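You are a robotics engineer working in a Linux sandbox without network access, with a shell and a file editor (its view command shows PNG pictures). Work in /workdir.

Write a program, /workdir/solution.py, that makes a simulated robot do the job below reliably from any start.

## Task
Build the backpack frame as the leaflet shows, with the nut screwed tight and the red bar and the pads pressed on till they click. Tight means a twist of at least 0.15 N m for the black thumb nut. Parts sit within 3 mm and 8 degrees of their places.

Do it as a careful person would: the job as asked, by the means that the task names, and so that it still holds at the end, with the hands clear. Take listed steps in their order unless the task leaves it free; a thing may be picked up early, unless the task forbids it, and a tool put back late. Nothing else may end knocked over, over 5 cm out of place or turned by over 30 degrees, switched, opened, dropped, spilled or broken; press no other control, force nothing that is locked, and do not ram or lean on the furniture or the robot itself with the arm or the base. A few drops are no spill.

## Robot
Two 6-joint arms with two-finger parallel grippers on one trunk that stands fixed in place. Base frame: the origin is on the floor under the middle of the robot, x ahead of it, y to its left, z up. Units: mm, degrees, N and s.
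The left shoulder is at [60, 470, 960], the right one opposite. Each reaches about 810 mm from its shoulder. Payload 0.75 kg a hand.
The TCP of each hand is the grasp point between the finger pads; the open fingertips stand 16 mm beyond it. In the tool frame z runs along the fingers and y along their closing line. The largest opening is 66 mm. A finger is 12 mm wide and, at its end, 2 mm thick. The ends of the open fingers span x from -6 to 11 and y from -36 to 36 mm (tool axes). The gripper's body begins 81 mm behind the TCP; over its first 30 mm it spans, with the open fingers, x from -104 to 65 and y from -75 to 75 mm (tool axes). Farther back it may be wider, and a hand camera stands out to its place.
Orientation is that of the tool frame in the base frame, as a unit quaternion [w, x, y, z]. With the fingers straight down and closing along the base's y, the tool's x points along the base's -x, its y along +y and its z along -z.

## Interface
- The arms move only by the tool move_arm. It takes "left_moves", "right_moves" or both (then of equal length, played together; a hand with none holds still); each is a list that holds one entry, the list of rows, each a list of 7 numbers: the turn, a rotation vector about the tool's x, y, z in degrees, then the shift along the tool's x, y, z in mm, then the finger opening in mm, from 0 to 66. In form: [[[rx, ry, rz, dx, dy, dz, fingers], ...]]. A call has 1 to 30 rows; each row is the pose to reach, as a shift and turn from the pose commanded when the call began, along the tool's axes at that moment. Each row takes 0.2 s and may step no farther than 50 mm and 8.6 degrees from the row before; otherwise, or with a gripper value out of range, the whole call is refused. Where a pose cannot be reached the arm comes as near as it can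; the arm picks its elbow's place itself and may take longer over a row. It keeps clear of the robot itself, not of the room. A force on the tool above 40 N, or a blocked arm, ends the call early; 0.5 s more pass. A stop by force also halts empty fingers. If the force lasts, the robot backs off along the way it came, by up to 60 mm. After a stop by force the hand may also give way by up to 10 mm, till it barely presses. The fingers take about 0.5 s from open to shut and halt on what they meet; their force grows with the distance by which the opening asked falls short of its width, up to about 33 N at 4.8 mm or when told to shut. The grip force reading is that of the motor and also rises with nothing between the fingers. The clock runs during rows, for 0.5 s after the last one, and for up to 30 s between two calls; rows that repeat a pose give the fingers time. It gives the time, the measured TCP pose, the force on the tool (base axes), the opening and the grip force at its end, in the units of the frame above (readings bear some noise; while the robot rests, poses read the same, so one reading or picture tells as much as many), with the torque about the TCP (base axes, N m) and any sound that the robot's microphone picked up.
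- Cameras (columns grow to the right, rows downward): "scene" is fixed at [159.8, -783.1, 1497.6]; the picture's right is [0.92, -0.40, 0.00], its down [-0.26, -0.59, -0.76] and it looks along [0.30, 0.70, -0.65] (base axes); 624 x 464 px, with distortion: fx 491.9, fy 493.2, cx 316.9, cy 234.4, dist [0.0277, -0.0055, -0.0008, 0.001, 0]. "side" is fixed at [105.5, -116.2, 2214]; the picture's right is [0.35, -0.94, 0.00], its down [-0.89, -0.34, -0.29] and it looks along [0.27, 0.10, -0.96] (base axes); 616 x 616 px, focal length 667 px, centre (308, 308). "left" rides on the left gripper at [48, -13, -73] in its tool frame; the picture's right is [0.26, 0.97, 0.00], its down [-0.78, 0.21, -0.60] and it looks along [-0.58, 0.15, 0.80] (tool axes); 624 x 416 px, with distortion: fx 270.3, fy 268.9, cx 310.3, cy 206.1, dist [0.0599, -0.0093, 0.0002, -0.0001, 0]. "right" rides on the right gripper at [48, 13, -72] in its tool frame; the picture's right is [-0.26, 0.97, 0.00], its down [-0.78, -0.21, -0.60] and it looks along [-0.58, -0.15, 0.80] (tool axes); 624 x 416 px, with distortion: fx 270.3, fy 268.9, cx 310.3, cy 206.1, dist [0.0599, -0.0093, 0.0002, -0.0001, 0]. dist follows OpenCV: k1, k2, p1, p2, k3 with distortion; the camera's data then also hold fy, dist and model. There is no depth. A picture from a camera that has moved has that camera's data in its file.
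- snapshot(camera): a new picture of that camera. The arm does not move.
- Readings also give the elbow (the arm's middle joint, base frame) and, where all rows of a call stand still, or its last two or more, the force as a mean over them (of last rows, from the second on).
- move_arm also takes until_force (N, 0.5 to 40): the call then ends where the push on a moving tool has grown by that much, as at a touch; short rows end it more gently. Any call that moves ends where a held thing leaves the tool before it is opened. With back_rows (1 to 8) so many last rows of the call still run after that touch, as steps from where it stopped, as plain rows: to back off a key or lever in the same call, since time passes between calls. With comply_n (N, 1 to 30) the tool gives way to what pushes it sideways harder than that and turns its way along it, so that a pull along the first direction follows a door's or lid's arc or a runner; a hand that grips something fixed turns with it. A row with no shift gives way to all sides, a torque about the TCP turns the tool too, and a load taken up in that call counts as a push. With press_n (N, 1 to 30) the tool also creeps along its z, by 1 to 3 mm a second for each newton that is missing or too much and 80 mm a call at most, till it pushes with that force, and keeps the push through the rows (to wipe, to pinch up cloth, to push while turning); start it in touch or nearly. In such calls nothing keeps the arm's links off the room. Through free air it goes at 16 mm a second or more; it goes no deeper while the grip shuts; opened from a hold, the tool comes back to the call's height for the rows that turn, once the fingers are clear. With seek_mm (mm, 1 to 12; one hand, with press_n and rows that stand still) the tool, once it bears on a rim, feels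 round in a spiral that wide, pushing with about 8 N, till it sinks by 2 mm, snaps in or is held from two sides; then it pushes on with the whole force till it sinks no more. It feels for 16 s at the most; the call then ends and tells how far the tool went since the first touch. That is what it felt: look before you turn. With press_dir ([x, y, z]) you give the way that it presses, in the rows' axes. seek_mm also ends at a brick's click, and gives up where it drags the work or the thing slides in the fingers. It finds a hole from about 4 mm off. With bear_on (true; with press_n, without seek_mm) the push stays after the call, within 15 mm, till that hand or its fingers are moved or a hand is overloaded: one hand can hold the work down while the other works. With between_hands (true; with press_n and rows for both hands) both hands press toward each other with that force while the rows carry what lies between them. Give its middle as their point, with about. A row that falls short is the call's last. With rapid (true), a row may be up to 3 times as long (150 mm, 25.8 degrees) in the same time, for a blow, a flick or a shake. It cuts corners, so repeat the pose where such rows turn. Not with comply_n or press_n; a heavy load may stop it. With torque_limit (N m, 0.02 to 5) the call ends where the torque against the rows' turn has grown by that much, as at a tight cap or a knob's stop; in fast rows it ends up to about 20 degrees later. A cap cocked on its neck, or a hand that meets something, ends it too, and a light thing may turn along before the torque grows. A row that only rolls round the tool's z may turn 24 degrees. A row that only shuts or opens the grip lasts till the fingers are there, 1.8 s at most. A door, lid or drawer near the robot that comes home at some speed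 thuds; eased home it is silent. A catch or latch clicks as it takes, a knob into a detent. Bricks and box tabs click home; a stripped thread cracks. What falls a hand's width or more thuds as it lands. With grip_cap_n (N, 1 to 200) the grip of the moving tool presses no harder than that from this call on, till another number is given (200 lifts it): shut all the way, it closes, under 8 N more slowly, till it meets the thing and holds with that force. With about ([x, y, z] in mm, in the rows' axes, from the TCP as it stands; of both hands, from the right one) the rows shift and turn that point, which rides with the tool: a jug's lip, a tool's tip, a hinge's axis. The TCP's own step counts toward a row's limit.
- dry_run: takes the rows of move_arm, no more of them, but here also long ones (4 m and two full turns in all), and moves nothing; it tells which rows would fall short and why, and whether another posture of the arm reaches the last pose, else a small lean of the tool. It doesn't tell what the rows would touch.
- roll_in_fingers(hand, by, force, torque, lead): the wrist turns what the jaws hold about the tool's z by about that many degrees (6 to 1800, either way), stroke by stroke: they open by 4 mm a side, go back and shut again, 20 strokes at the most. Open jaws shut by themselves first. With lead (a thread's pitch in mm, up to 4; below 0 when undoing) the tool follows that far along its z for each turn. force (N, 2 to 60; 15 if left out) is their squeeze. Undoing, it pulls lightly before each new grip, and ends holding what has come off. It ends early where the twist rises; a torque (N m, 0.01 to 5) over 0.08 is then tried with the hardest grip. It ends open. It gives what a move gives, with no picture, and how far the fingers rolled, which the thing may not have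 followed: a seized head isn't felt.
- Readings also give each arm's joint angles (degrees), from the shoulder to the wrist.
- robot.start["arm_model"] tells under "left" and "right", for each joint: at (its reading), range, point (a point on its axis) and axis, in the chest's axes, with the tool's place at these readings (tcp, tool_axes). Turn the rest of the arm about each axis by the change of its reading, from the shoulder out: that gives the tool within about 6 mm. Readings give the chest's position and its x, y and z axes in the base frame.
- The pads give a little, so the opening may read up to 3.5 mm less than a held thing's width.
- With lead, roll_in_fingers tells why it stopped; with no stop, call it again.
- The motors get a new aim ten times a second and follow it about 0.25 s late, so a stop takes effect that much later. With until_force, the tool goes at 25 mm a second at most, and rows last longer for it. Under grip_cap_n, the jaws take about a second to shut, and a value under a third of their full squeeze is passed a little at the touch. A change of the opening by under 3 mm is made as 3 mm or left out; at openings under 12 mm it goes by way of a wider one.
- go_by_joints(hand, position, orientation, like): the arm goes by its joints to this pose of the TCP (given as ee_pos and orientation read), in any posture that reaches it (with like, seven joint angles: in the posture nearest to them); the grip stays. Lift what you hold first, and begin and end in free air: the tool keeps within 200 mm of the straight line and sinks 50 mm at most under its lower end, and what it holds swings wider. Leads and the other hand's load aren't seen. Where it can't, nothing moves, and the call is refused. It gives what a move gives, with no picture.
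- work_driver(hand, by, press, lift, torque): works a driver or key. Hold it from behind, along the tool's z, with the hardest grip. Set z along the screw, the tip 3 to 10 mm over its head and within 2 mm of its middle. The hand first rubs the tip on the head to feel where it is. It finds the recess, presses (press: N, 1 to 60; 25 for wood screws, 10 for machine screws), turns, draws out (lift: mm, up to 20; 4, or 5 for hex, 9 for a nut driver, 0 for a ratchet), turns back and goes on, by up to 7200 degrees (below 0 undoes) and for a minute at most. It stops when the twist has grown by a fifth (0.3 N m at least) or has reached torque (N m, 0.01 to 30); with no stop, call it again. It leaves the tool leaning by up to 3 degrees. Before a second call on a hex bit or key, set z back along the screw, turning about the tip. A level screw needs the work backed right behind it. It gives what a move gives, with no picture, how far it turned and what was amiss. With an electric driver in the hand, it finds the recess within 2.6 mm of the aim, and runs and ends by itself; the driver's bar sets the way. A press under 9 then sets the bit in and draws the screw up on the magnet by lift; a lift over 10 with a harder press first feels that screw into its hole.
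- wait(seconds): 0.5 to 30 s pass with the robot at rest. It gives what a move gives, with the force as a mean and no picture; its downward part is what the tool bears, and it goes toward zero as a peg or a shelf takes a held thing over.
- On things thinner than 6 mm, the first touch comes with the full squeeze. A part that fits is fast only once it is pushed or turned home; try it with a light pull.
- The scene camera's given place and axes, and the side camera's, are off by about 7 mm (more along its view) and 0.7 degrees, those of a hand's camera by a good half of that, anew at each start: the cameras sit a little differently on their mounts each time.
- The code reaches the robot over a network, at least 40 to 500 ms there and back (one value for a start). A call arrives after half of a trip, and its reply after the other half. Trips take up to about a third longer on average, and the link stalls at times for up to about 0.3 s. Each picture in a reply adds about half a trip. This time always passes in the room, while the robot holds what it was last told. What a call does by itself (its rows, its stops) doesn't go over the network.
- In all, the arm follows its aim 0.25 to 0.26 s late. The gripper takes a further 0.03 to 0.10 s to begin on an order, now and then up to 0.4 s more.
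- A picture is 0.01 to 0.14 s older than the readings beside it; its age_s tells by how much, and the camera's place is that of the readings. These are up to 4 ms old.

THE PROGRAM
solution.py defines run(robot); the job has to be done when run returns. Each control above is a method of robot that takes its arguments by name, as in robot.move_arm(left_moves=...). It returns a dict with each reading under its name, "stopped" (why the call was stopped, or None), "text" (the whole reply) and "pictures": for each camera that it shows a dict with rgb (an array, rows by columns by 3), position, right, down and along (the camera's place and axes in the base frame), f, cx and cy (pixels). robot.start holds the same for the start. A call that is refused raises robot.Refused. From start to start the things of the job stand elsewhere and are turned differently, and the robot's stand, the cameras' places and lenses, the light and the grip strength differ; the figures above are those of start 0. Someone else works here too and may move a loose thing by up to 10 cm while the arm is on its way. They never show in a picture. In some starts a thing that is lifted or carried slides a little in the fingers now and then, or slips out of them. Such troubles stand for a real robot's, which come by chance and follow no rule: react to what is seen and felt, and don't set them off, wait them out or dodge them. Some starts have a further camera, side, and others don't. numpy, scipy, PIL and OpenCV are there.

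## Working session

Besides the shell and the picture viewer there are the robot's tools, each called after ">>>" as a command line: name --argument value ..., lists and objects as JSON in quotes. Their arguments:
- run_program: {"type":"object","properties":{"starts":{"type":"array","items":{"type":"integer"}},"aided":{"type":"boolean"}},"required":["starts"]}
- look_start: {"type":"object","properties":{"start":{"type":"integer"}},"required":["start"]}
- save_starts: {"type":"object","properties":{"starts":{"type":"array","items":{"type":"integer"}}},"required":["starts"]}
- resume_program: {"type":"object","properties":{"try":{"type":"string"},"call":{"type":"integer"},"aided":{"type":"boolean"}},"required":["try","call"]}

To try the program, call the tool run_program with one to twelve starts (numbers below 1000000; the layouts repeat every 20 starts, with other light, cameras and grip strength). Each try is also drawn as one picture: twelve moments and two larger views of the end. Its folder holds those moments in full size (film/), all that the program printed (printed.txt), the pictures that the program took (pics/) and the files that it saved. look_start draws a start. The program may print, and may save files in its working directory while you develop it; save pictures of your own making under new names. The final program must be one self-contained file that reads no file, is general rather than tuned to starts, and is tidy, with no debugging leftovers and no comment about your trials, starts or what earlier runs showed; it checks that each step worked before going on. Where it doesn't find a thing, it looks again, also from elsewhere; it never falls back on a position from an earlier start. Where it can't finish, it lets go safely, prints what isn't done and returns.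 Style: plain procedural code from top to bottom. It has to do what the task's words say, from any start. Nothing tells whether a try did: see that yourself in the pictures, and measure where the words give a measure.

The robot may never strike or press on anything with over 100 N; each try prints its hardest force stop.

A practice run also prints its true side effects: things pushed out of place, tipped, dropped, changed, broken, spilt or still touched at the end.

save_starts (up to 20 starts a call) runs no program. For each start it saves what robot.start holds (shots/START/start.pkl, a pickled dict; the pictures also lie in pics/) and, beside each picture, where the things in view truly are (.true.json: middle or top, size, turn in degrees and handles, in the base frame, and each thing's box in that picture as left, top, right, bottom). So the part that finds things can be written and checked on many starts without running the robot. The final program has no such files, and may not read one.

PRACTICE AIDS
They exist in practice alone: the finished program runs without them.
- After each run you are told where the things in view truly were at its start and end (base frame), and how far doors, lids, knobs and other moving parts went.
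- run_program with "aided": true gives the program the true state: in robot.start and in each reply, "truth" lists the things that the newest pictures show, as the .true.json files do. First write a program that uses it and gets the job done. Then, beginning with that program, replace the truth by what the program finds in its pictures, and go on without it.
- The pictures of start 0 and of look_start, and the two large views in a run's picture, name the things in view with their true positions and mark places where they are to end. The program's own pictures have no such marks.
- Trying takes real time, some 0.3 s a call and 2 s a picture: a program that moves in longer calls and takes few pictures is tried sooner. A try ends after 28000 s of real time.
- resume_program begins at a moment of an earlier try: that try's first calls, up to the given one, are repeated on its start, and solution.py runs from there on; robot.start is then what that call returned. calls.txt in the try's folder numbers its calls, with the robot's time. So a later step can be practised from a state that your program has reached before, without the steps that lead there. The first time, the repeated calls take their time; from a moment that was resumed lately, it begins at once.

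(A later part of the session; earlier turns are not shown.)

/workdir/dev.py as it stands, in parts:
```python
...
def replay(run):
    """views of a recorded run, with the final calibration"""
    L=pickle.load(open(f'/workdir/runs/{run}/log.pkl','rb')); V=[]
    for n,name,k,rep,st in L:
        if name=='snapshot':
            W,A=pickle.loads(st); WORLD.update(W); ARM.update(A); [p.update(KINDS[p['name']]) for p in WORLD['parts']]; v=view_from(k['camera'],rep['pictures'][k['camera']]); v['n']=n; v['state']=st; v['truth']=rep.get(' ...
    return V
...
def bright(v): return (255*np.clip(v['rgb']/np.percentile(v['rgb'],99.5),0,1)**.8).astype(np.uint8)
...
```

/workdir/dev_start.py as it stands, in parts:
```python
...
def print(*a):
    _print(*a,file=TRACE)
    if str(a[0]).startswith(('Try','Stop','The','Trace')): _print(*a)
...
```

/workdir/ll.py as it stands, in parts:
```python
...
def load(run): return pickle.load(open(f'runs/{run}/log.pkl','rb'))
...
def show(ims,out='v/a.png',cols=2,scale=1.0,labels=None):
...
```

```bash
cd /workdir && cat src/65_planning.py src/70_grasping.py; cat dev_start.py
```

```text
# ---------------------------------------------------------------- planning where the sheet lies

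HANDLES = (-125.0, 11.0)    # the sheet is slid by the pocket or the loop of its near stay
HANDLE_SIDE = -62.0
STAY_LEAN = 20              # if they can, the fingers point this far along the stay that they hold


def spots(places, u, v):
    """Where the points (u, v) of a flat thing are when it lies at each of places (x, y, yaw)."""
    c, s = np.cos(np.radians(places[..., 2:])), np.sin(np.radians(places[..., 2:]))
    return np.stack([places[..., :1] + c * u - s * v, places[..., 1:2] + s * u + c * v], -1)


def rim_of(kind):
    corners = footprint(kind, np.eye(4))
    sides = [np.linspace(a, b, int(np.linalg.norm(b - a) / 12) + 1, endpoint=False)
             for a, b in zip(corners, np.roll(corners, -1, 0))]
    return np.vstack(sides)[::2 if kind["size"][0] < 100 else 1]


def sheet_place():
    return WORLD["x"][[48, 49, 51]]


def stay_lane(places, seat):
    """The strip of table over which a stay is fed in."""
    return spots(places, np.arange(150, 311, 10), seat[1, 3])


def suits(job, places, room, more=0.0):
    """Whether a job can be done with the sheet at each of places."""
    name, seat = job
    u, v = seat[:2, 3]
    if name == "stay":
        held = ARM["right"]["holds"]
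        behind = apply(inv(held["pose"]), (0, 0, -HAND_LENGTH))[0] if held else -100 - HAND_LENGTH * np.sin(np.radians(STAY_LEAN))
        wrist = spots(places, np.array([-15, 160]) - behind, v)
        return in_reach("right", wrist, more).all(-1) & (at_cells(room, stay_lane(places, seat)).min(-1) > 24 - more)
    borne = at_cells(WORLD["mat"], spots(places, u + (10 - more) * np.array([1, 1, -1, -1]), v + 35 * np.array([1, -1, 1, -1])))
    return in_reach("left", spots(places, u, v), more)[..., 0] & borne.all(-1)


def handles_in_reach(places, more=0.0):
    xy = spots(places, np.array(HANDLES), HANDLE_SIDE)
    out = xy - ARM["left"]["shoulder"][:2]
    roll = wrap(np.degrees(np.arctan2(out[..., 1], out[..., 0])) - places[..., 2:])
    return in_reach("left", xy, more) & (np.abs(roll) < 145 + more)


def route(room, worth):
    """The sheet's places along the cheapest way to a place of great worth; None if there is none."""
    steps = np.stack(np.mgrid[-17:18, -20:21, -33:34], -1)
    places, rim = sheet_place() + steps * (10, 10, 5), rim_of(SHEET).T
    clear, front = np.zeros((2,) + steps.shape[:3])
    for k, layer in enumerate(places):
        xy = spots(layer, *rim)
        clear[k], front[k] = at_cells(room, xy).min(-1), xy[..., 0].min(-1)
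    borne = at_cells(room_in(~WORLD["mat"]), places[..., :2]) > 45
    usable = (clear > 3) & (front > 235) & borne & handles_in_reach(places).any(-1)
    usable |= (np.abs(steps).max(-1) < 3) & (clear >= clear.flat[clear.size // 2]) & handles_in_reach(places, 18).any(-1)
    toll = np.where(usable, 1 + 0.08 * np.maximum(18 - clear, 0) ** 2, np.inf)
    toll[[0, -1]] = toll[:, [0, -1]] = toll[:, :, [0, -1]] = np.inf
    toll, edges = toll.ravel(), []
    nodes = np.flatnonzero(np.isfinite(toll))
    for step in steps[np.abs(steps).max(-1) == 1][13:]:
        beside = nodes + step @ clear.strides // clear.itemsize
        length = np.linalg.norm(step * (10, 10, 12)) * (toll[nodes] + toll[beside]) / 2
        edges.append(np.c_[nodes, beside, length][np.isfinite(length)])
    a, b, length = np.vstack(edges).T
    graph = coo_matrix((length, (a.astype(int), b.astype(int))), (toll.size, toll.size))
    cost, before = csgraph.dijkstra(graph, directed=False, indices=toll.size // 2, return_predecessors=True)
    total = cost + 20 * toll - worth(places).ravel()
    way = [total.argmin()]
    while before[way[-1]] >= 0:
        way.append(before[way[-1]])
    return places.reshape(-1, 3)[way[::-1]] if np.isfinite(total.min()) else None


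def route_for(jobs, room):
    """A route to where the first of these jobs can be done, and as many of the next as may be."""
    def worth(places):
        in_a_row = np.cumprod([suits(job, places, room) for job in jobs], 0).sum(0)
        return np.where(in_a_row > 0, 400.0 * in_a_row, -np.inf)

    return route(room, worth)


def room_for_sheet(parts):
    return room_in(WORLD["fixed"] | painted([footprint(part, part["pose"]) for part in parts]))


# ---------------------------------------------------------------- taking and laying down

REACH = 570.0        # how far from its shoulder a wrist may be while the hand presses
FINGERTIP = np.array([3.3, 0.0, 15.7])
NUT_HOLD = np.array([2.0, 0.0, 15.7])     # the nut is held between the pads' middle and the last joint's axis
NUT_STROKE = (-120.0, 140.0)     # the last joint's readings at both ends of a turn of the nut


def in_reach(hand, xy, more=0.0):
    return (np.linalg.norm(xy - ARM[hand]["shoulder"][:2], axis=-1) < REACH + more) & (xy[..., 0] > 300 - more)


def loose_parts():
    return [part for part in WORLD["parts"] if part["state"] == "loose"]


def forget(part):
    """Gives a part up as lost, so that it is searched for before the work goes on."""
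    WORLD["parts"] = [other for other in WORLD["parts"] if other is not part]
    WORLD["last seen " + part["name"]] = place_of(part)[:3, 3]
    if ARM[part["hand"]]["holds"] is part:
        ARM[part["hand"]]["holds"] = None


def laid_flat(part):
    centre = pose((0, 0, part["size"][2] / 2))
    return levelled(part["pose"] @ centre) @ inv(centre)


def shift_to_ends(view, stay):
    """How far along itself a stay lies from its pose, going by where its colour ends; the nearer end counts most."""
    points = apply(inv(camera(view)) @ stay["pose"], np.stack(np.mgrid[-205:206, -2:3:2, 5:6], -1)[:, :, 0])
    (_, seen, pixels), shown = in_sight(view, points), classes(view)
    rod, bare = shown["copper"][pixels].any(1), (shown["ground"] | shown["sheet"])[pixels].all(1)
    votes = np.where(rod, 1, -1.0 * bare) * seen.all(1) * np.minimum(170 / np.linalg.norm(points[:, 1], axis=1), 1) ** 4
    shifts = np.arange(-80, 81)
    return shifts[np.argmax(np.convolve(votes, np.ones(251), "valid") - 0.3 * np.abs(shifts))]


def look_again(view, part):
    """Corrects a loose part from a close view, which may show it in another posture; returns by how much."""
    ways, was, spread = [], part["pose"], part["spread"] + loosely(part, 2)
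    for T in [was] + [laid_flat(part) @ posture for posture in postures(part["name"])]:
        part.update(pose=T, spread=spread)
        found = fit_part(view, part)
        if adopt_part(part, found):
            ways.append((found["share"] + 0.02 * (T is was), part["pose"], part["spread"]))
    if not ways:
        forget(part)
        raise Mishap(f"the {part['name']} is not where it was")
    _, part["pose"], part["spread"] = max(ways, key=lambda way: way[0])
    moved = untwist(inv(was) @ part["pose"])
    change = max(np.linalg.norm(moved[:3]), np.linalg.norm(moved[3:]) / 5)
    shift = shift_to_ends(view, part) if part["name"] == "stay" else 0
    if abs(shift) > 6:
        part.update(pose=part["pose"] @ pose((shift, 0, 0)), spread=loosely(part, 3))
    return max(change, abs(shift))


def ground(points):
    """The height of what lies under these points."""
    sheet = sheet_pose()
    on_sheet = (np.abs(apply(inv(sheet), points)[:, :2]) < (154, 94)).all(1)
    return sheet[2, 3] - 3 + np.maximum(3 * on_sheet, BOARD * at_cells(WORLD["by boards"], points[:, :2]))


def finger_points(G, opening):
    levels = np.array([finger(opening, side, back)[4:] for side in (-1, 1) for back in (15.7, 11, 6, 0, -8)])
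    return apply(G, np.vstack([levels, (levels + np.roll(levels, 1, 1)) / 2]).reshape(-1, 3))


def fingertips(G, opening):
    return apply(G, [FINGERTIP + (0, side * opening / 2, 0) for side in (-1, 1)])


def gap_to_others(part, points):
    things = [(other["shape"], place_of(other)) for other in WORLD["parts"] if other is not part]
    things.append((SHEET["shape"], sheet_pose()))
    return min((apply(inv(T), points) @ piece["planes"][:, :3].T + piece["planes"][:, 3]).max(1).min()
               for shape, T in things for piece in shape if "planes" in piece)


def grips(part):
    """Ways to take a part across its width, handiest first: the cost, the hand in the part's frame, and that without the roll."""
    length, width, height = part["size"]
    is_round, out = length == width, []
    pivot = 4.0 * is_round * UP     # leaning fingers must still meet a round part at its widest
    hand = pose(-pivot, FINGERS_DOWN) @ pose(-(NUT_HOLD if is_round else FINGERTIP))
    for spin in range(0, 360, 30 if is_round else 180):
        for offset in (0,) if is_round else (0, -7, 7, -14, 14):
            for lean in range(-32, 33, 8):
                for roll in range(-20, 21, 10) if height > 10 else (0,):
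                    at, leant = flat(offset, 0, part["tips"], spin), pose(pivot, turn((0, lean, 0))) @ hand
                    cost = abs(offset) / 7 + abs(lean) / 12 + abs(roll) / 6
                    out.append((cost, at @ pose(R=turn((roll, 0, 0))) @ leant, at @ leant))
    return sorted(out, key=lambda grip: grip[0])


def lookout(seat):
    """The last joint's reading at which the camera over the nut's seat looks up the sheet, or as nearly as a stroke allows."""
    middle = np.mean(NUT_STROKE)
    return np.clip(middle + wrap(bearing("left", (sheet_pose() @ seat)[:3, 3]) - yaw_of(sheet_pose()) - middle), *NUT_STROKE)


def wound(seat, reading):
    """The nut's seat, turned so that the last joint has this reading over it."""
    centre = sheet_pose() @ seat
    return seat @ flat(0, 0, 0, bearing("left", centre[:3, 3]) - reading - yaw_of(centre))


def seats_for(part, seat):
    """The seat in every turn that the part fits it in."""
    if part["name"] == "nut":
        return [wound(seat, lookout(seat))]
    return [seat] if part["name"] == "bar" else [seat, seat @ flat(0, 0, 0, 180)]


def seat_cost(part, seat, X):
    """How awkward it is to bring a part that sits at X in the left hand onto a seat; inf if it cannot be done."""
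    if part["name"] == "nut":
        return 0.0 if tilt_of(X) > 173 and abs(X[0, 3] - NUT_HOLD[0]) < 3.5 else np.inf
    G = sheet_pose() @ seat @ inv(X)
    lean, gap = 180 - tilt_of(G), finger_points(G, part["size"][1])[:, 2].min() - sheet_pose()[2, 3]
    if lean > 22 or gap < 1.2 or slack("left", G) < 0.5:
        return np.inf
    return lean / 8 + abs(joints_for("left", G)[5]) / 200


def choose_grasp(part, seat):
    """The hand's pose and opening that take a loose part clear of its neighbours, if possible ready for its seat."""
    T = laid_flat(part) if tilt_of(part["pose"]) < np.clip(220 / part["size"][1], 4, 9) else part["pose"]
    best = (np.inf, None, None)
    for cost, grip, squared in grips(part):
        if cost > best[0]:
            break
        G = T @ grip
        lean = 180 - tilt_of(G)
        if lean > 34 or G[0, 3] < 280 or slack("left", G) < 0.5:
            continue
        cost += lean / 15 + abs(joints_for("left", G)[5]) / 200
        if seat is not None:
            cost += min(8, *(seat_cost(part, way, inv(squared)) for way in seats_for(part, seat)))
        for margin in (8, 5.5, 3.5):
            opening = part["size"][1] + 2 * margin
            points = finger_points(G, opening)
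            lift = max(0, (ground(points) + 1.5 - points[:, 2]).max())
            again = sum(max(0, 3 - np.linalg.norm(fingertips(G, opening) - spot, axis=1).min() / 4) for spot in part["misses"])
            total = cost + lift / 2 + (8 - margin) / 3 + again
            if total < best[0]:
                tight = max(0, 3 - gap_to_others(part, points + lift * UP))
                best = min(best, (total + tight, raised(G, lift), opening), key=lambda choice: choice[0])
    if best[1] is None:
        raise Trouble(f"the {part['name']} is out of reach")
    return best[1:]


def close_on(robot, hand, G, opening, above, width):
    """Lowers the open fingers onto a grasp and shuts them on something of that width."""
    settle(robot, hand, raised(G, above), opening=opening)
    go_on(robot, hand, raised(G, above), G)
    if miss_of(hand, G)[1] < -np.clip(0.6 * above, 4, 6):
        raise Mishap("the fingers came down on something")
    if abs(set_fingers(robot, hand, 0) + 1 - width) > 3.5 + 0.03 * width:
        raise Mishap("the fingers did not close as they should")


def take(part):
    """Books a part as held, squared and centred by the flat fingers."""
    arm, centre = ARM[part["hand"]], np.array([0, 0, part["size"][2] / 2])
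    X = inv(tool(part["hand"])) @ part["pose"]
    if part["name"] == "nut":
        X = X @ flat(0, 0, 0, heading(-X[0]))
    R = turn(np.degrees(np.cross(X[:3, 1], (0, np.sign(X[1, 1]), 0)))) @ X[:3, :3]
    part.update(state="held", pose=pose(apply(X, centre) * (1, 0, 1) - R @ centre, R), gripped=arm["width"], tries=0)
    arm["holds"] = part


def see_held(view, part):
    """Measures how a part sits in the fingers now; returns whether it showed."""
    play = spread_of(3, 0.8, 3.5, 4 if part["name"] == "bar" else 1.5, 4, 1)     # in the tool's frame
    part["spread"] = carried(play, part["pose"]) + loosely(part, 1.5) * (part["name"] == "nut")
    return adopt_part(part, fit_part(view, part), 0.55)


def release(robot, part, state="loose"):
    """Opens the fingers a little and lifts them away."""
    arm, T = ARM[part["hand"]], place_of(part)
    part.update(state=state, pose=T if state == "loose" else inv(sheet_pose()) @ T, spread=loosely(part, 2))
    arm["holds"] = None
    set_fingers(robot, part["hand"], arm["width"] + 12)
    rise(robot, part["hand"])


def pick(robot, part, seat=None):
    """Lifts a loose part with the left hand."""
    above = part["size"][2] - part["tips"] + 3
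    for _ in range(3):
        travel(robot, "left", raised(choose_grasp(part, seat)[0], above + 18), opening=66)
        if look_again(look(robot, "left"), part) < 3:
            break
    G, opening = choose_grasp(part, seat)
    if miss_of("left", G)[2] > 10:
        travel(robot, "left", raised(G, above + 10))
    try:
        close_on(robot, "left", G, opening, above, part["size"][1])
    except Mishap:
        part["misses"] += list(fingertips(G, opening))
        raise
    take(part)
    rise(robot, "left")


def lay_down(robot, part, kept_free=()):
    """Lays a held part on a bare patch of the mat, where upright fingers reach it again."""
    hand, T = part["hand"], place_of(part)
    taken = [footprint(SHEET, sheet_pose()), *kept_free] + [footprint(other, other["pose"]) for other in loose_parts()]
    room = room_in(WORLD["fixed"] | painted(taken) | ~WORLD["mat"])
    width = part["size"][1]
    rim = np.vstack([rim_of(part), [(along, side * (width / 2 + 6)) for along in (-8, 8) for side in (-1, 1)]])
    cells = MAP_XY[::3, ::3][in_reach(hand, MAP_XY[::3, ::3], -10) & (room[::3, ::3] > width / 2 + 2)]
    places = np.array([(x, y, yaw) for x, y in cells for yaw in range(0, 360, 15)]).reshape(-1, 3)
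    clear = at_cells(room, spots(places, *rim.T)).min(1)
    cost = np.linalg.norm(places[:, :2] - T[:2, 3], axis=1) / 100 + np.abs(wrap(places[:, 2] - yaw_of(T))) / 200
    cost -= np.minimum(clear, 18) / 3
    drop = min(lowest(part), finger_points(tool(hand), width)[:, 2].min()) - sheet_pose()[2, 3] + 1.5
    for x, y, yaw in places[clear > 2][np.argsort(cost[clear > 2])][:3000]:
        G = flat(x, y, T[2, 3] - drop, yaw) @ inv(levelled(T)) @ tool(hand)
        if slack(hand, G) > 2:
            travel(robot, hand, raised(G, 12))
            move(robot, hand, G, 3)
            release(robot, part)
            part.update(pose=flat(x, y, sheet_pose()[2, 3] - 3, yaw), spread=loosely(part, 3))
            return
    raise Trouble(f"there is no room to lay the {part['name']} down")


import pickle, time, base64, zlib, traceback
np.set_printoptions(suppress=True,linewidth=170,precision=1,floatmode='fixed',sign=' ')
TN={'stay':'frame stay','bar':'top bar','plate':'hip plate','nut':'thumb nut','lumbar pad':'lumbar','shoulder pad':'shoulder','sheet':'frame sheet'}
TRACE=open('trace.txt','w',buffering=1); _print=print
def print(*a):
    _print(*a,file=TRACE)
    if str(a[0]).startswith(('Try','Stop','The','Trace')): _print(*a)
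class Rec:
    def __init__(s,robot): s.r=robot; s.start=robot.start; s.Refused=robot.Refused; s.log=[]; s.n=globals().get('CALL0',0); s.truth=None; s.t=0; s.F=None; s.tq=[]
    def __getattr__(s,name):
        def f(**k):
            try: rep=getattr(s.r,name)(**k)
            except s.r.Refused as e: print('   < REFUSED',name,e); s.n+=1; raise
            s.n+=1; s.t=rep.get('t',s.t)
            if name=='snapshot': s.truth=rep.get('truth'); s.log.append((s.n,name,k,dict(rep),state(False)))
            else:
                s.tq.append(rep['left_wrist_torque'][2])
                s.F={h:np.array(rep[h+'_force']) for h in HANDS}
                x=[l for l in rep['text'].split('\n') if not l.startswith(('left_','right_','chest','t:','left joints','right joints')) and l.strip()]
                if globals().get('VERBOSE'): note(dict(rep,heard='')); h=VERBOSE; print('      .',s.n,name,'w',rep[h+'_gripper_width'],'gf',rep[h+'_gripper_force'],'tcp',(inv(sheet_pose())@tool(h))[:3,3],'q5 %.0f'%ARM[h]['read'][5],'F',s.F[h],'tq',rep[h+'_wrist_torque'])
                if x or rep.get('stopped'): print('   <',s.n,name,x,'w',rep['left_gripper_width'],rep['right_gripper_width'])
            return rep
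        return f
def state(full=True):
    W={k:v for k,v in WORLD.items() if k!='views' and (full or k in('x','P','parts'))}
    A={h:dict(a) for h,a in ARM.items()}
    keep=[(p,p.pop('shape')) for p in WORLD.get('parts',[])]
    try: return pickle.dumps((W,A))
    finally:
        for p,sh in keep: p['shape']=sh
def check(name):
    pickle.dump((R.n,state()),open(f'state_{name}.pkl','wb')); print('checkpoint',name,R.n,'t',R.t)
def restore(robot):
    W,A=pickle.loads(zlib.decompress(base64.b64decode(STATE))); WORLD.update(W); ARM.update(A); WORLD['views']=[]
    for p in WORLD['parts']: p.update(KINDS[p['name']]); p.setdefault('misses',[])
def tru(name): return ' '.join('%s/%s/%s'%([round(c) for c in t['centre']],round(t.get('yaw',0)),t.get('tilt')) for t in (R.truth or []) if TN[name] in t['name'])
def pp(T): return '%s/%.1f/%.1f'%(T[:3,3],yaw_of(T),tilt_of(T))
def brief(f): return 'none' if not f else '%d %.2f %s'%(f['met'],f['share'],f['x'])
def trace(name,after=None,before=None):
    g=globals(); f=g[name]
    def w(*a,**k):
        if before: before(*a,**k)
        r=f(*a,**k)
        if after: after(r,*a,**k)
        return r
    g[name]=w
LAST={}
trace('fit_sheet',lambda r,*a: LAST.update(sheet=r)); trace('fit_part',lambda r,*a,**k: LAST.update(part=r))
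trace('see_sheet',lambda r,*a: print('   %d sheet'%R.n,r,brief(LAST.get('sheet')),'->',WORLD['x'][SHEET_AT],tru('sheet')))
trace('see_held',lambda r,v,p: print('   %d held'%R.n,r,brief(LAST['part']),'X',p['pose'][:3,3],p['pose'][:2,2]*57,'w',ARM[p['hand']]['width'],'|',tru(p['name']) if p['name']!='stay' else ''))
trace('look_again',lambda r,v,p: print('   %d again'%R.n,p['name'],brief(LAST['part']),'%.1f'%r,pp(p['pose']),'|',tru(p['name'])))
trace('seated',lambda r,rb,p,s: print('   %d seated'%R.n,brief(LAST['part']),r,'|',tru(p['name'])))
trace('watch_stay',lambda r,rb,p: print('   %d stay'%R.n,brief(LAST['part']),*stay_ends(p),'F',R.F['right']))
trace('sight_tip',lambda r,rb,p: print('   %d stay'%R.n,brief(LAST['part']),*stay_ends(p),'tip sighted',tru('stay')))
trace('see_both',lambda r,rb,p,s: print('      off',offset(p,s)))
trace('slide',before=lambda rb,P: print('  slide',P[0],P[-1],len(P)))
trace('close_on',lambda r,rb,h,G,o,ab,w: print('   %d grip'%R.n,'miss',np.array(miss_of(h,G)),'open',o,'lean %.0f'%(180-tilt_of(G)),'w',ARM[h]['width'],'q5 %.0f'%ARM[h]['read'][5]))
trace('lower',lambda r,rb,p,s,*a: print('   %d lowered'%R.n,offset(p,s),'F',R.F['left'],'q5 %.0f'%ARM['left']['read'][5]))
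trace('turn_nut',lambda r,rb,f,s,*a: print('   %d turned %s'%(R.n,r),' '.join('%.2f'%t for t in R.tq[-6:-1] if f>5),'q5 %.0f'%ARM['left']['read'][5],'tcp',(inv(sheet_pose())@tool('left'))[:3,3]))
trace('release',before=lambda rb,p,*a: print('   %d release'%R.n,pp(inv(sheet_pose())@place_of(p))))
trace('lay_down',lambda r,rb,p,*a: print('  laid down',p['name'],pp(p['pose'])))
trace('search_sheet',before=lambda *a: print('  search sheet'))
trace('survey',lambda r,rb,h,names,*a: print('  survey',h,len(r),*['\n     %s %s %.2f'%(p['name'],pp(p['pose']),p['score']) for p in WORLD['parts'] if p['name'] in names and p['state']=='loose']))
def _job(rb,step,*a):
    if step is fit_next: WORLD['job']=8-len(a[0]); print('====',a[0][0][0]); check('job%d'%WORLD['job'])
    if step is put_sheet_back: WORLD['job']=8; check('job8')
trace('persist',before=_job)
real_run=run
def run(robot):
    global R
    R=Rec(robot)
    try:
        if 'STATE' not in globals(): real_run(R)
        else:
            restore(R); note(R.start)
            if 'main' in globals(): main(R)
            else:
                for k in range(WORLD['job'],globals().get('UNTIL',8)): persist(R,fit_next,JOBS[k:])
                if 'UNTIL' not in globals(): persist(R,put_sheet_back); persist(R,withdraw)
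    except Exception: print(traceback.format_exc())
    finally: pickle.dump(R.log,open('log.pkl','wb'))
```

View /workdir/start0/pics/000_scene.png

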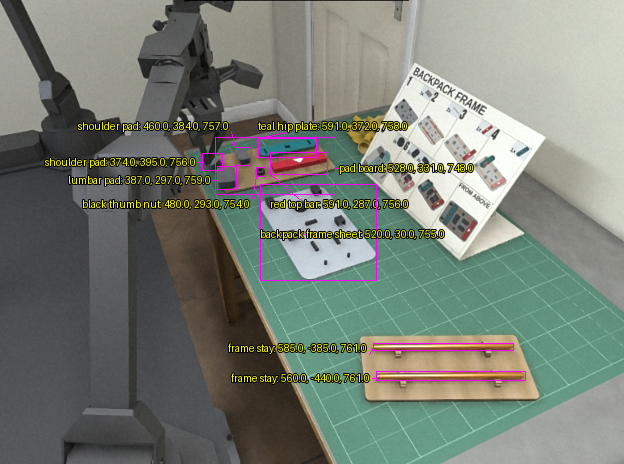

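```bash
cd /workdir && ls runs/057_start216 && sed -n 205,232p runs/057_start216/calls.txt | cut -c1-260 && grep -n -A22 "==== nut" runs/057_start216/trace.txt | cut -c1-220; cat dev.py; cat exp.py
```

```text
calls.txt
film
film.png
log.pkl
pics
printed.txt
solution.py
state_job0.pkl
state_job1.pkl
state_job2.pkl
state_job3.pkl
state_job4.pkl
state_job5.pkl
state_job6.pkl
state_job7.pkl
state_job8.pkl
trace.txt
205 452.1 s move_arm
206 452.6 s snapshot
207 455.4 s move_arm
208 457.5 s move_arm
209 459.0 s move_arm
210 461.3 s move_arm
211 461.8 s snapshot
212 467.2 s move_arm
213 467.7 s snapshot
214 471.5 s move_arm
215 473.9 s move_arm
216 474.3 s snapshot
217 477.1 s move_arm
218 479.5 s move_arm
219 481.9 s move_arm
220 484.4 s move_arm
221 486.8 s move_arm
222 489.1 s move_arm
223 491.5 s move_arm
224 493.4 s move_arm
225 493.9 s snapshot
226 495.8 s move_arm
227 502.8 s move_arm
228 504.7 s move_arm
229 506.1 s move_arm
230 507.6 s move_arm
231 509.1 s move_arm
232 510.7 s move_arm
93:==== nut
94-checkpoint job4 203 t 447.2
95-   206 again nut 31 0.64 [ 1.2  1.3  4.5  0.1 -2.6  0.0] 2.2 [ 468.5  219.7  748.3]/-0.0/0.9 | [476, 219, 754]/-75/0
96-   209 grip miss [ 2.1  1.8  0.4] open 41 lean 0 w 24.2 q5 -0
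97-   211 held True 36 0.89 [-0.0  0.2 -0.9  0.6  1.8  0.0] X [-0.2  0.2 18.3] [-0.8 -0.6] w 24.2 | [476, 219, 796]/-75/0
98-   213 sheet True 140 0.90 [ 0.2 -0.4 -0.0 -0.0 -0.0 -0.1] -> [ 404.5   47.4  743.3 -149.8] [411, 48, 755]/-150/0
99-   213 held True 35 0.88 [ 0.1 -0.0  0.0 -0.2 -1.0 -0.0] X [-0.3  0.2 18.3] [ 0.2 -0.5] w 24.2 | [481, 90, 796]/165/0
100-      off [-0.3 -2.0 27.7  0.5 -0.3 -0.0]
101-   216 sheet True 191 0.89 [-0.1 -0.3  0.0 -0.1 -0.0  0.0] -> [ 404.6   47.5  743.3 -149.8] [411, 48, 755]/-150/0
102-   216 held True 27 0.71 [-0.4 -0.3  0.5 -1.0 -0.1 -0.0] X [ 0.1 -0.1 17.8] [ 0.3  0.5] w 24.2 | [482, 88, 783]/32/0
103-      off [-0.5 -0.2 15.1 -0.4 -0.2 -0.1]
104-   224 lowered [ 0.6  0.9  7.1 -0.3 -0.4  0.1] F [-5.2  5.0  7.4] q5 -118
105-   225 sheet True 189 0.86 [ 0.4 -0.6 -0.1 -0.1 -0.1  0.4] -> [ 404.3   47.6  743.2 -149.5] [410, 48, 755]/-150/0
106-   225 held True 27 0.80 [-0.4  0.1 -0.1 -0.1  2.1  0.0] X [ 0.5 -0.0 17.9] [-1.8  0.6] w 23.9 | [481, 89, 775]/35/0
107-      off [   0.3    0.0    7.1    1.8    1.3 -132.9]
108-   229 turned False  q5 139 tcp [-81.8   1.1  43.1]
109-   233 sheet True 189 0.92 [ 0.1  0.9 -0.1 -0.1 -0.0 -0.3] -> [ 404.7   46.8  743.2 -149.8] [411, 47, 755]/-150/0
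110-   233 seated 39 0.85 [-0.3 -0.2 -0.7  0.0 -0.0 -0.0] [-0.2 -0.1  6.8  0.0 -0.0  0.0] | [482, 88, 775]/139/0
111-   240 grip miss [ 0.7  0.6  0.4] open 44 lean 0 w 24.2 q5 -118
112-   244 turned False  q5 139 tcp [-80.7  -1.6  41.6]
113-   248 sheet True 186 0.93 [-0.4 -0.1 -0.1 -0.1 -0.0  0.0] -> [ 405.1   46.9  743.2 -149.8] [411, 48, 755]/-150/0
114-   248 seated 35 0.80 [-0.0 -0.2 -0.9 -0.0 -0.0 -0.0] [-0.3 -0.3  5.9  0.0 -0.1 -0.0] | [482, 88, 774]/-117/0
115-   252 grip miss [ 0.9  2.7  0.3] open 44 lean 0 w 24.5 q5 -118
import glob,pickle,sys,time,ll,json
for f in sorted(glob.glob('/workdir/src/*.py')): exec(compile(open(f).read(),f,'exec'))
np.set_printoptions(suppress=True,linewidth=180,precision=2,floatmode='fixed',sign=' ')
class Stub: pass
def boot(n):
    r=Stub(); r.start=pickle.load(open(f'/workdir/shots/{n%20}/start.pkl','rb')); set_up(r); return r
_refine=refine
def refine(view,shape,T,spread,others,x):
    r=_refine(view,shape,T,spread,others,x)
    if r:
        o=outline(view,shape,r['T'],others)
        if len(o['P']): off,q=find_edges(view,o,2); r.update(o=o,r=off,q=q)
    return r
def draw(view,res,im=None,k=1):
    if im is None: im=cv2.resize((255*(view['rgb']/255.)**0.7).astype(np.uint8),None,fx=k,fy=k,interpolation=cv2.INTER_CUBIC)
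    if res is None: return im
    o=res['o'] if 'o' in res else res['_o'](); uv=project(view,apply(res['T'],o['P']))
    for p,r,q in zip(uv,res['r'],res['q']):
        c=(0,255,0) if abs(r)<1 and q>.3 else (255,0,0)
        cv2.circle(im,(int((p[0]+.5)*k*8-4),int((p[1]+.5)*k*8-4)),int(5+2*k),c,-1,cv2.LINE_AA,3)
    return im
def truth(n): return json.load(open(glob.glob(f'/workdir/shots/{n%20}/pics/*scene*.true.json')[0]))['things']
def replay(run):
    """views of a recorded run, with the final calibration"""
    L=pickle.load(open(f'/workdir/runs/{run}/log.pkl','rb')); V=[]
    for n,name,k,rep,st in L:
        if name=='snapshot':
            W,A=pickle.loads(st); WORLD.update(W); ARM.update(A); [p.update(KINDS[p['name']]) for p in WORLD['parts']]; v=view_from(k['camera'],rep['pictures'][k['camera']]); v['n']=n; v['state']=st; v['truth']=rep.get('truth'); V.append(v)
    return V
def at(v):
    W,A=pickle.loads(v['state']); WORLD.update(W); ARM.update(A); ARM[v['hand']]['read']=v['q']; [p.update(KINDS[p['name']]) for p in WORLD['parts']]
def bright(v): return (255*np.clip(v['rgb']/np.percentile(v['rgb'],99.5),0,1)**.8).astype(np.uint8)
def crop(v,f,k=4,r=50,T=None):
    im=draw(v,f,k=k); c=np.clip(project(v,(f['T'] if T is None else T)[:3,3]).astype(int),0,(623,415))
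    im=np.pad(im,((r*k,r*k),(r*k,r*k),(0,0)))
    return im[c[1]*k:(c[1]+2*r)*k,c[0]*k:(c[0]+2*r)*k]
def main(R):
    s=R.start
    print({k:s[k] for k in s if k.startswith('left') or k=='t'})
    x0,P0=WORLD['x'].copy(),WORLD['P'].copy()
    def peek(tag):
        v=look(R,'left'); f=fit_sheet(v)
        print(tag,'read',np.round(ARM['left']['read'],2).tolist(),brief(f),'told-read',untwist(inv(forward('left',v['q'])@ARM['left']['told mount'])@v['told']))
    peek('first')
    for k in range(3):
        r=R.wait(seconds=0.5+k); note(r); print(r['t'],r['left_joint angles'],r['left_force'],r['left_elbow']); peek('waited')
    q=ARM['left']['command'].copy()
    for d in (1,2,4,8,0):
        send(R,'left',[q+d*np.array([0,-.5,1,0,-.5,0])]*2); peek('bend %d'%d)
```

```bash
cd /workdir && python - <<'P'
import pickle,numpy as np
np.set_printoptions(suppress=True,linewidth=200,precision=2)
L=pickle.load(open('runs/057_start216/log.pkl','rb'))
for n,name,k,rep,st in L:
    if 205<=n<=245:
        T=rep.get('truth') or []
        print(n,[(t['name'][-10:],t['centre'],t.get('yaw'),t.get('tilt')) for t in T if any(w in t['name'] for w in('stay','sheet','nut','plate','bar'))])
print([t for t in T if 'stay' in t['name']][0])
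P
```

```text
206 [('frame stay', [390.0, 107.0, 749.0], 120.0, 90), ('frame stay', [452.0, 0.0, 749.0], 120.0, 90), (' hip plate', [482.0, 89.0, 759.0], -150.0, 0), ('ed top bar', [305.0, -13.0, 752.0], -150.0, 0), (' thumb nut', [476.0, 219.0, 754.0], -75.0, 0), ('lumbar pad', [370.0, 244.0, 759.0], 17.0, 0), ('rame sheet', [411.0, 48.0, 755.0], -150.0, 0), ('stay board', [508.0, -401.0, 750.0], -97.0, 0), ('ock barrel', [610.0, -695.0, 764.0], -90.0, 0), ('ock barrel', [670.0, -695.0, 764.0], -90.0, 0)]
211 [('frame stay', [390.0, 107.0, 749.0], 120.0, 90), ('frame stay', [452.0, 0.0, 749.0], 120.0, 90), (' hip plate', [482.0, 89.0, 759.0], -150.0, 0), ('ed top bar', [305.0, -13.0, 752.0], -150.0, 0), (' thumb nut', [476.0, 219.0, 796.0], -75.0, 0), ('lumbar pad', [370.0, 244.0, 759.0], 17.0, 0), ('rame sheet', [411.0, 48.0, 755.0], -150.0, 0), ('stay board', [508.0, -401.0, 750.0], -97.0, 0), ('ock barrel', [610.0, -695.0, 764.0], -90.0, 0), ('ock barrel', [670.0, -695.0, 764.0], -90.0, 0)]
213 [('frame stay', [390.0, 107.0, 749.0], 120.0, 90), ('frame stay', [452.0, 0.0, 749.0], 120.0, 90), (' hip plate', [482.0, 89.0, 759.0], -150.0, 0), ('ed top bar', [305.0, -13.0, 752.0], -150.0, 0), (' thumb nut', [481.0, 90.0, 796.0], 165.0, 0), ('lumbar pad', [370.0, 244.0, 759.0], 17.0, 0), ('rame sheet', [411.0, 48.0, 755.0], -150.0, 0), ('stay board', [508.0, -401.0, 750.0], -97.0, 0), ('ock barrel', [610.0, -695.0, 764.0], -90.0, 0), ('ock barrel', [670.0, -695.0, 764.0], -90.0, 0)]
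216 [('frame stay', [390.0, 107.0, 749.0], 120.0, 90), ('frame stay', [452.0, 0.0, 749.0], 120.0, 90), (' hip plate', [482.0, 89.0, 759.0], -150.0, 0), ('ed top bar', [305.0, -13.0, 752.0], -150.0, 0), (' thumb nut', [482.0, 88.0, 783.0], 32.0, 0), ('lumbar pad', [370.0, 244.0, 759.0], 17.0, 0), ('rame sheet', [411.0, 48.0, 755.0], -150.0, 0), ('stay board', [508.0, -401.0, 750.0], -97.0, 0), ('ock barrel', [610.0, -695.0, 764.0], -90.0, 0), ('ock barrel', [670.0, -695.0, 764.0], -90.0, 0)]
225 [('frame stay', [384.0, 105.0, 749.0], 120.0, 90), ('frame stay', [450.0, 0.0, 749.0], 120.0, 90), (' hip plate', [480.0, 89.0, 759.0], -150.0, 0), ('ed top bar', [304.0, -13.0, 752.0], -150.0, 0), (' thumb nut', [481.0, 89.0, 775.0], 35.0, 0), ('lumbar pad', [370.0, 244.0, 759.0], 17.0, 0), ('rame sheet', [410.0, 48.0, 755.0], -150.0, 0), ('stay board', [508.0, -401.0, 750.0], -97.0, 0), ('ock barrel', [610.0, -695.0, 764.0], -90.0, 0), ('ock barrel', [670.0, -695.0, 764.0], -90.0, 0)]
233 [('frame stay', [385.0, 105.0, 749.0], 120.0, 90), ('frame stay', [450.0, -1.0, 749.0], 120.0, 90), (' hip plate', [481.0, 88.0, 759.0], -150.0, 0), ('ed top bar', [305.0, -13.0, 752.0], -150.0, 0), (' thumb nut', [482.0, 88.0, 775.0], 139.0, 0), ('lumbar pad', [370.0, 244.0, 759.0], 17.0, 0), ('rame sheet', [411.0, 47.0, 755.0], -150.0, 0), ('stay board', [508.0, -401.0, 750.0], -97.0, 0), ('ock barrel', [610.0, -695.0, 764.0], -90.0, 0), ('ock barrel', [670.0, -695.0, 764.0], -90.0, 0)]
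{'name': 'frame stay', 'centre': [385.0, 105.0, 749.0], 'size': [10.0, 10.0, 250.0], 'yaw': 120.0, 'tilt': 90, 'foot_top_z': [743.0, 755.0]}
```

```bash
cd /workdir && cat > t21.py <<'P'
exec(open('dev.py').read())
V=replay('057_start216')
ims=[]
for v in V:
    if v['n'] in (213,216,225,233): ims.append(cv2.resize(bright(v),None,fx=1.4,fy=1.4,interpolation=cv2.INTER_CUBIC))
ll.show(ims)
print([v['n'] for v in V])
P
python t21.py; cat ll.py; ls runs/057_start216/film
```

```text
[5, 7, 9, 11, 13, 16, 18, 20, 22, 24, 27, 29, 31, 33, 36, 38, 40, 42, 47, 49, 60, 63, 64, 68, 70, 72, 74, 76, 80, 83, 95, 99, 101, 113, 121, 122, 125, 127, 129, 131, 135, 140, 148, 151, 156, 158, 162, 178, 183, 186, 190, 193, 203, 206, 211, 213, 216, 225, 233, 248, 260, 272, 285, 298, 312, 340, 361, 377, 382, 384, 391, 403, 412, 414, 417, 430, 435, 439, 444, 456, 465]
import pickle,sys,cv2,numpy as np
def load(run): return pickle.load(open(f'runs/{run}/log.pkl','rb'))
def pics(run):
    out={}; last=None
    for tag,r,c in load(run):
        if 'snap' in tag:
            cam=tag.split('_')[1]
            k=tag[5:]
            while k in out: k+='+'
            out[k]=dict(r['pictures'][cam],read=last,cam=cam,truth=r.get('truth'))
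        else: last=r
    return out
def show(ims,out='v/a.png',cols=2,scale=1.0,labels=None):
    ims=[cv2.resize(i,None,fx=scale,fy=scale,interpolation=cv2.INTER_AREA if scale<1 else cv2.INTER_CUBIC) for i in ims]
    h=max(i.shape[0] for i in ims); w=max(i.shape[1] for i in ims); rows=(len(ims)+cols-1)//cols
    M=np.zeros((rows*h,cols*w,3),np.uint8)
    for k,i in enumerate(ims):
        i=np.ascontiguousarray(i)
        if labels: cv2.putText(i,str(labels[k]),(3,14),0,0.5,(255,255,0),1)
        M[k//cols*h:k//cols*h+i.shape[0],k%cols*w:k%cols*w+i.shape[1]]=i
    cv2.imwrite(out,M[...,::-1])
00_0s.png
01_43s.png
02_92s.png
03_119s.png
04_175s.png
05_245s.png
06_343s.png
07_471s.png
08_662s.png
09_775s.png
10_907s.png
11_1013s.png
```

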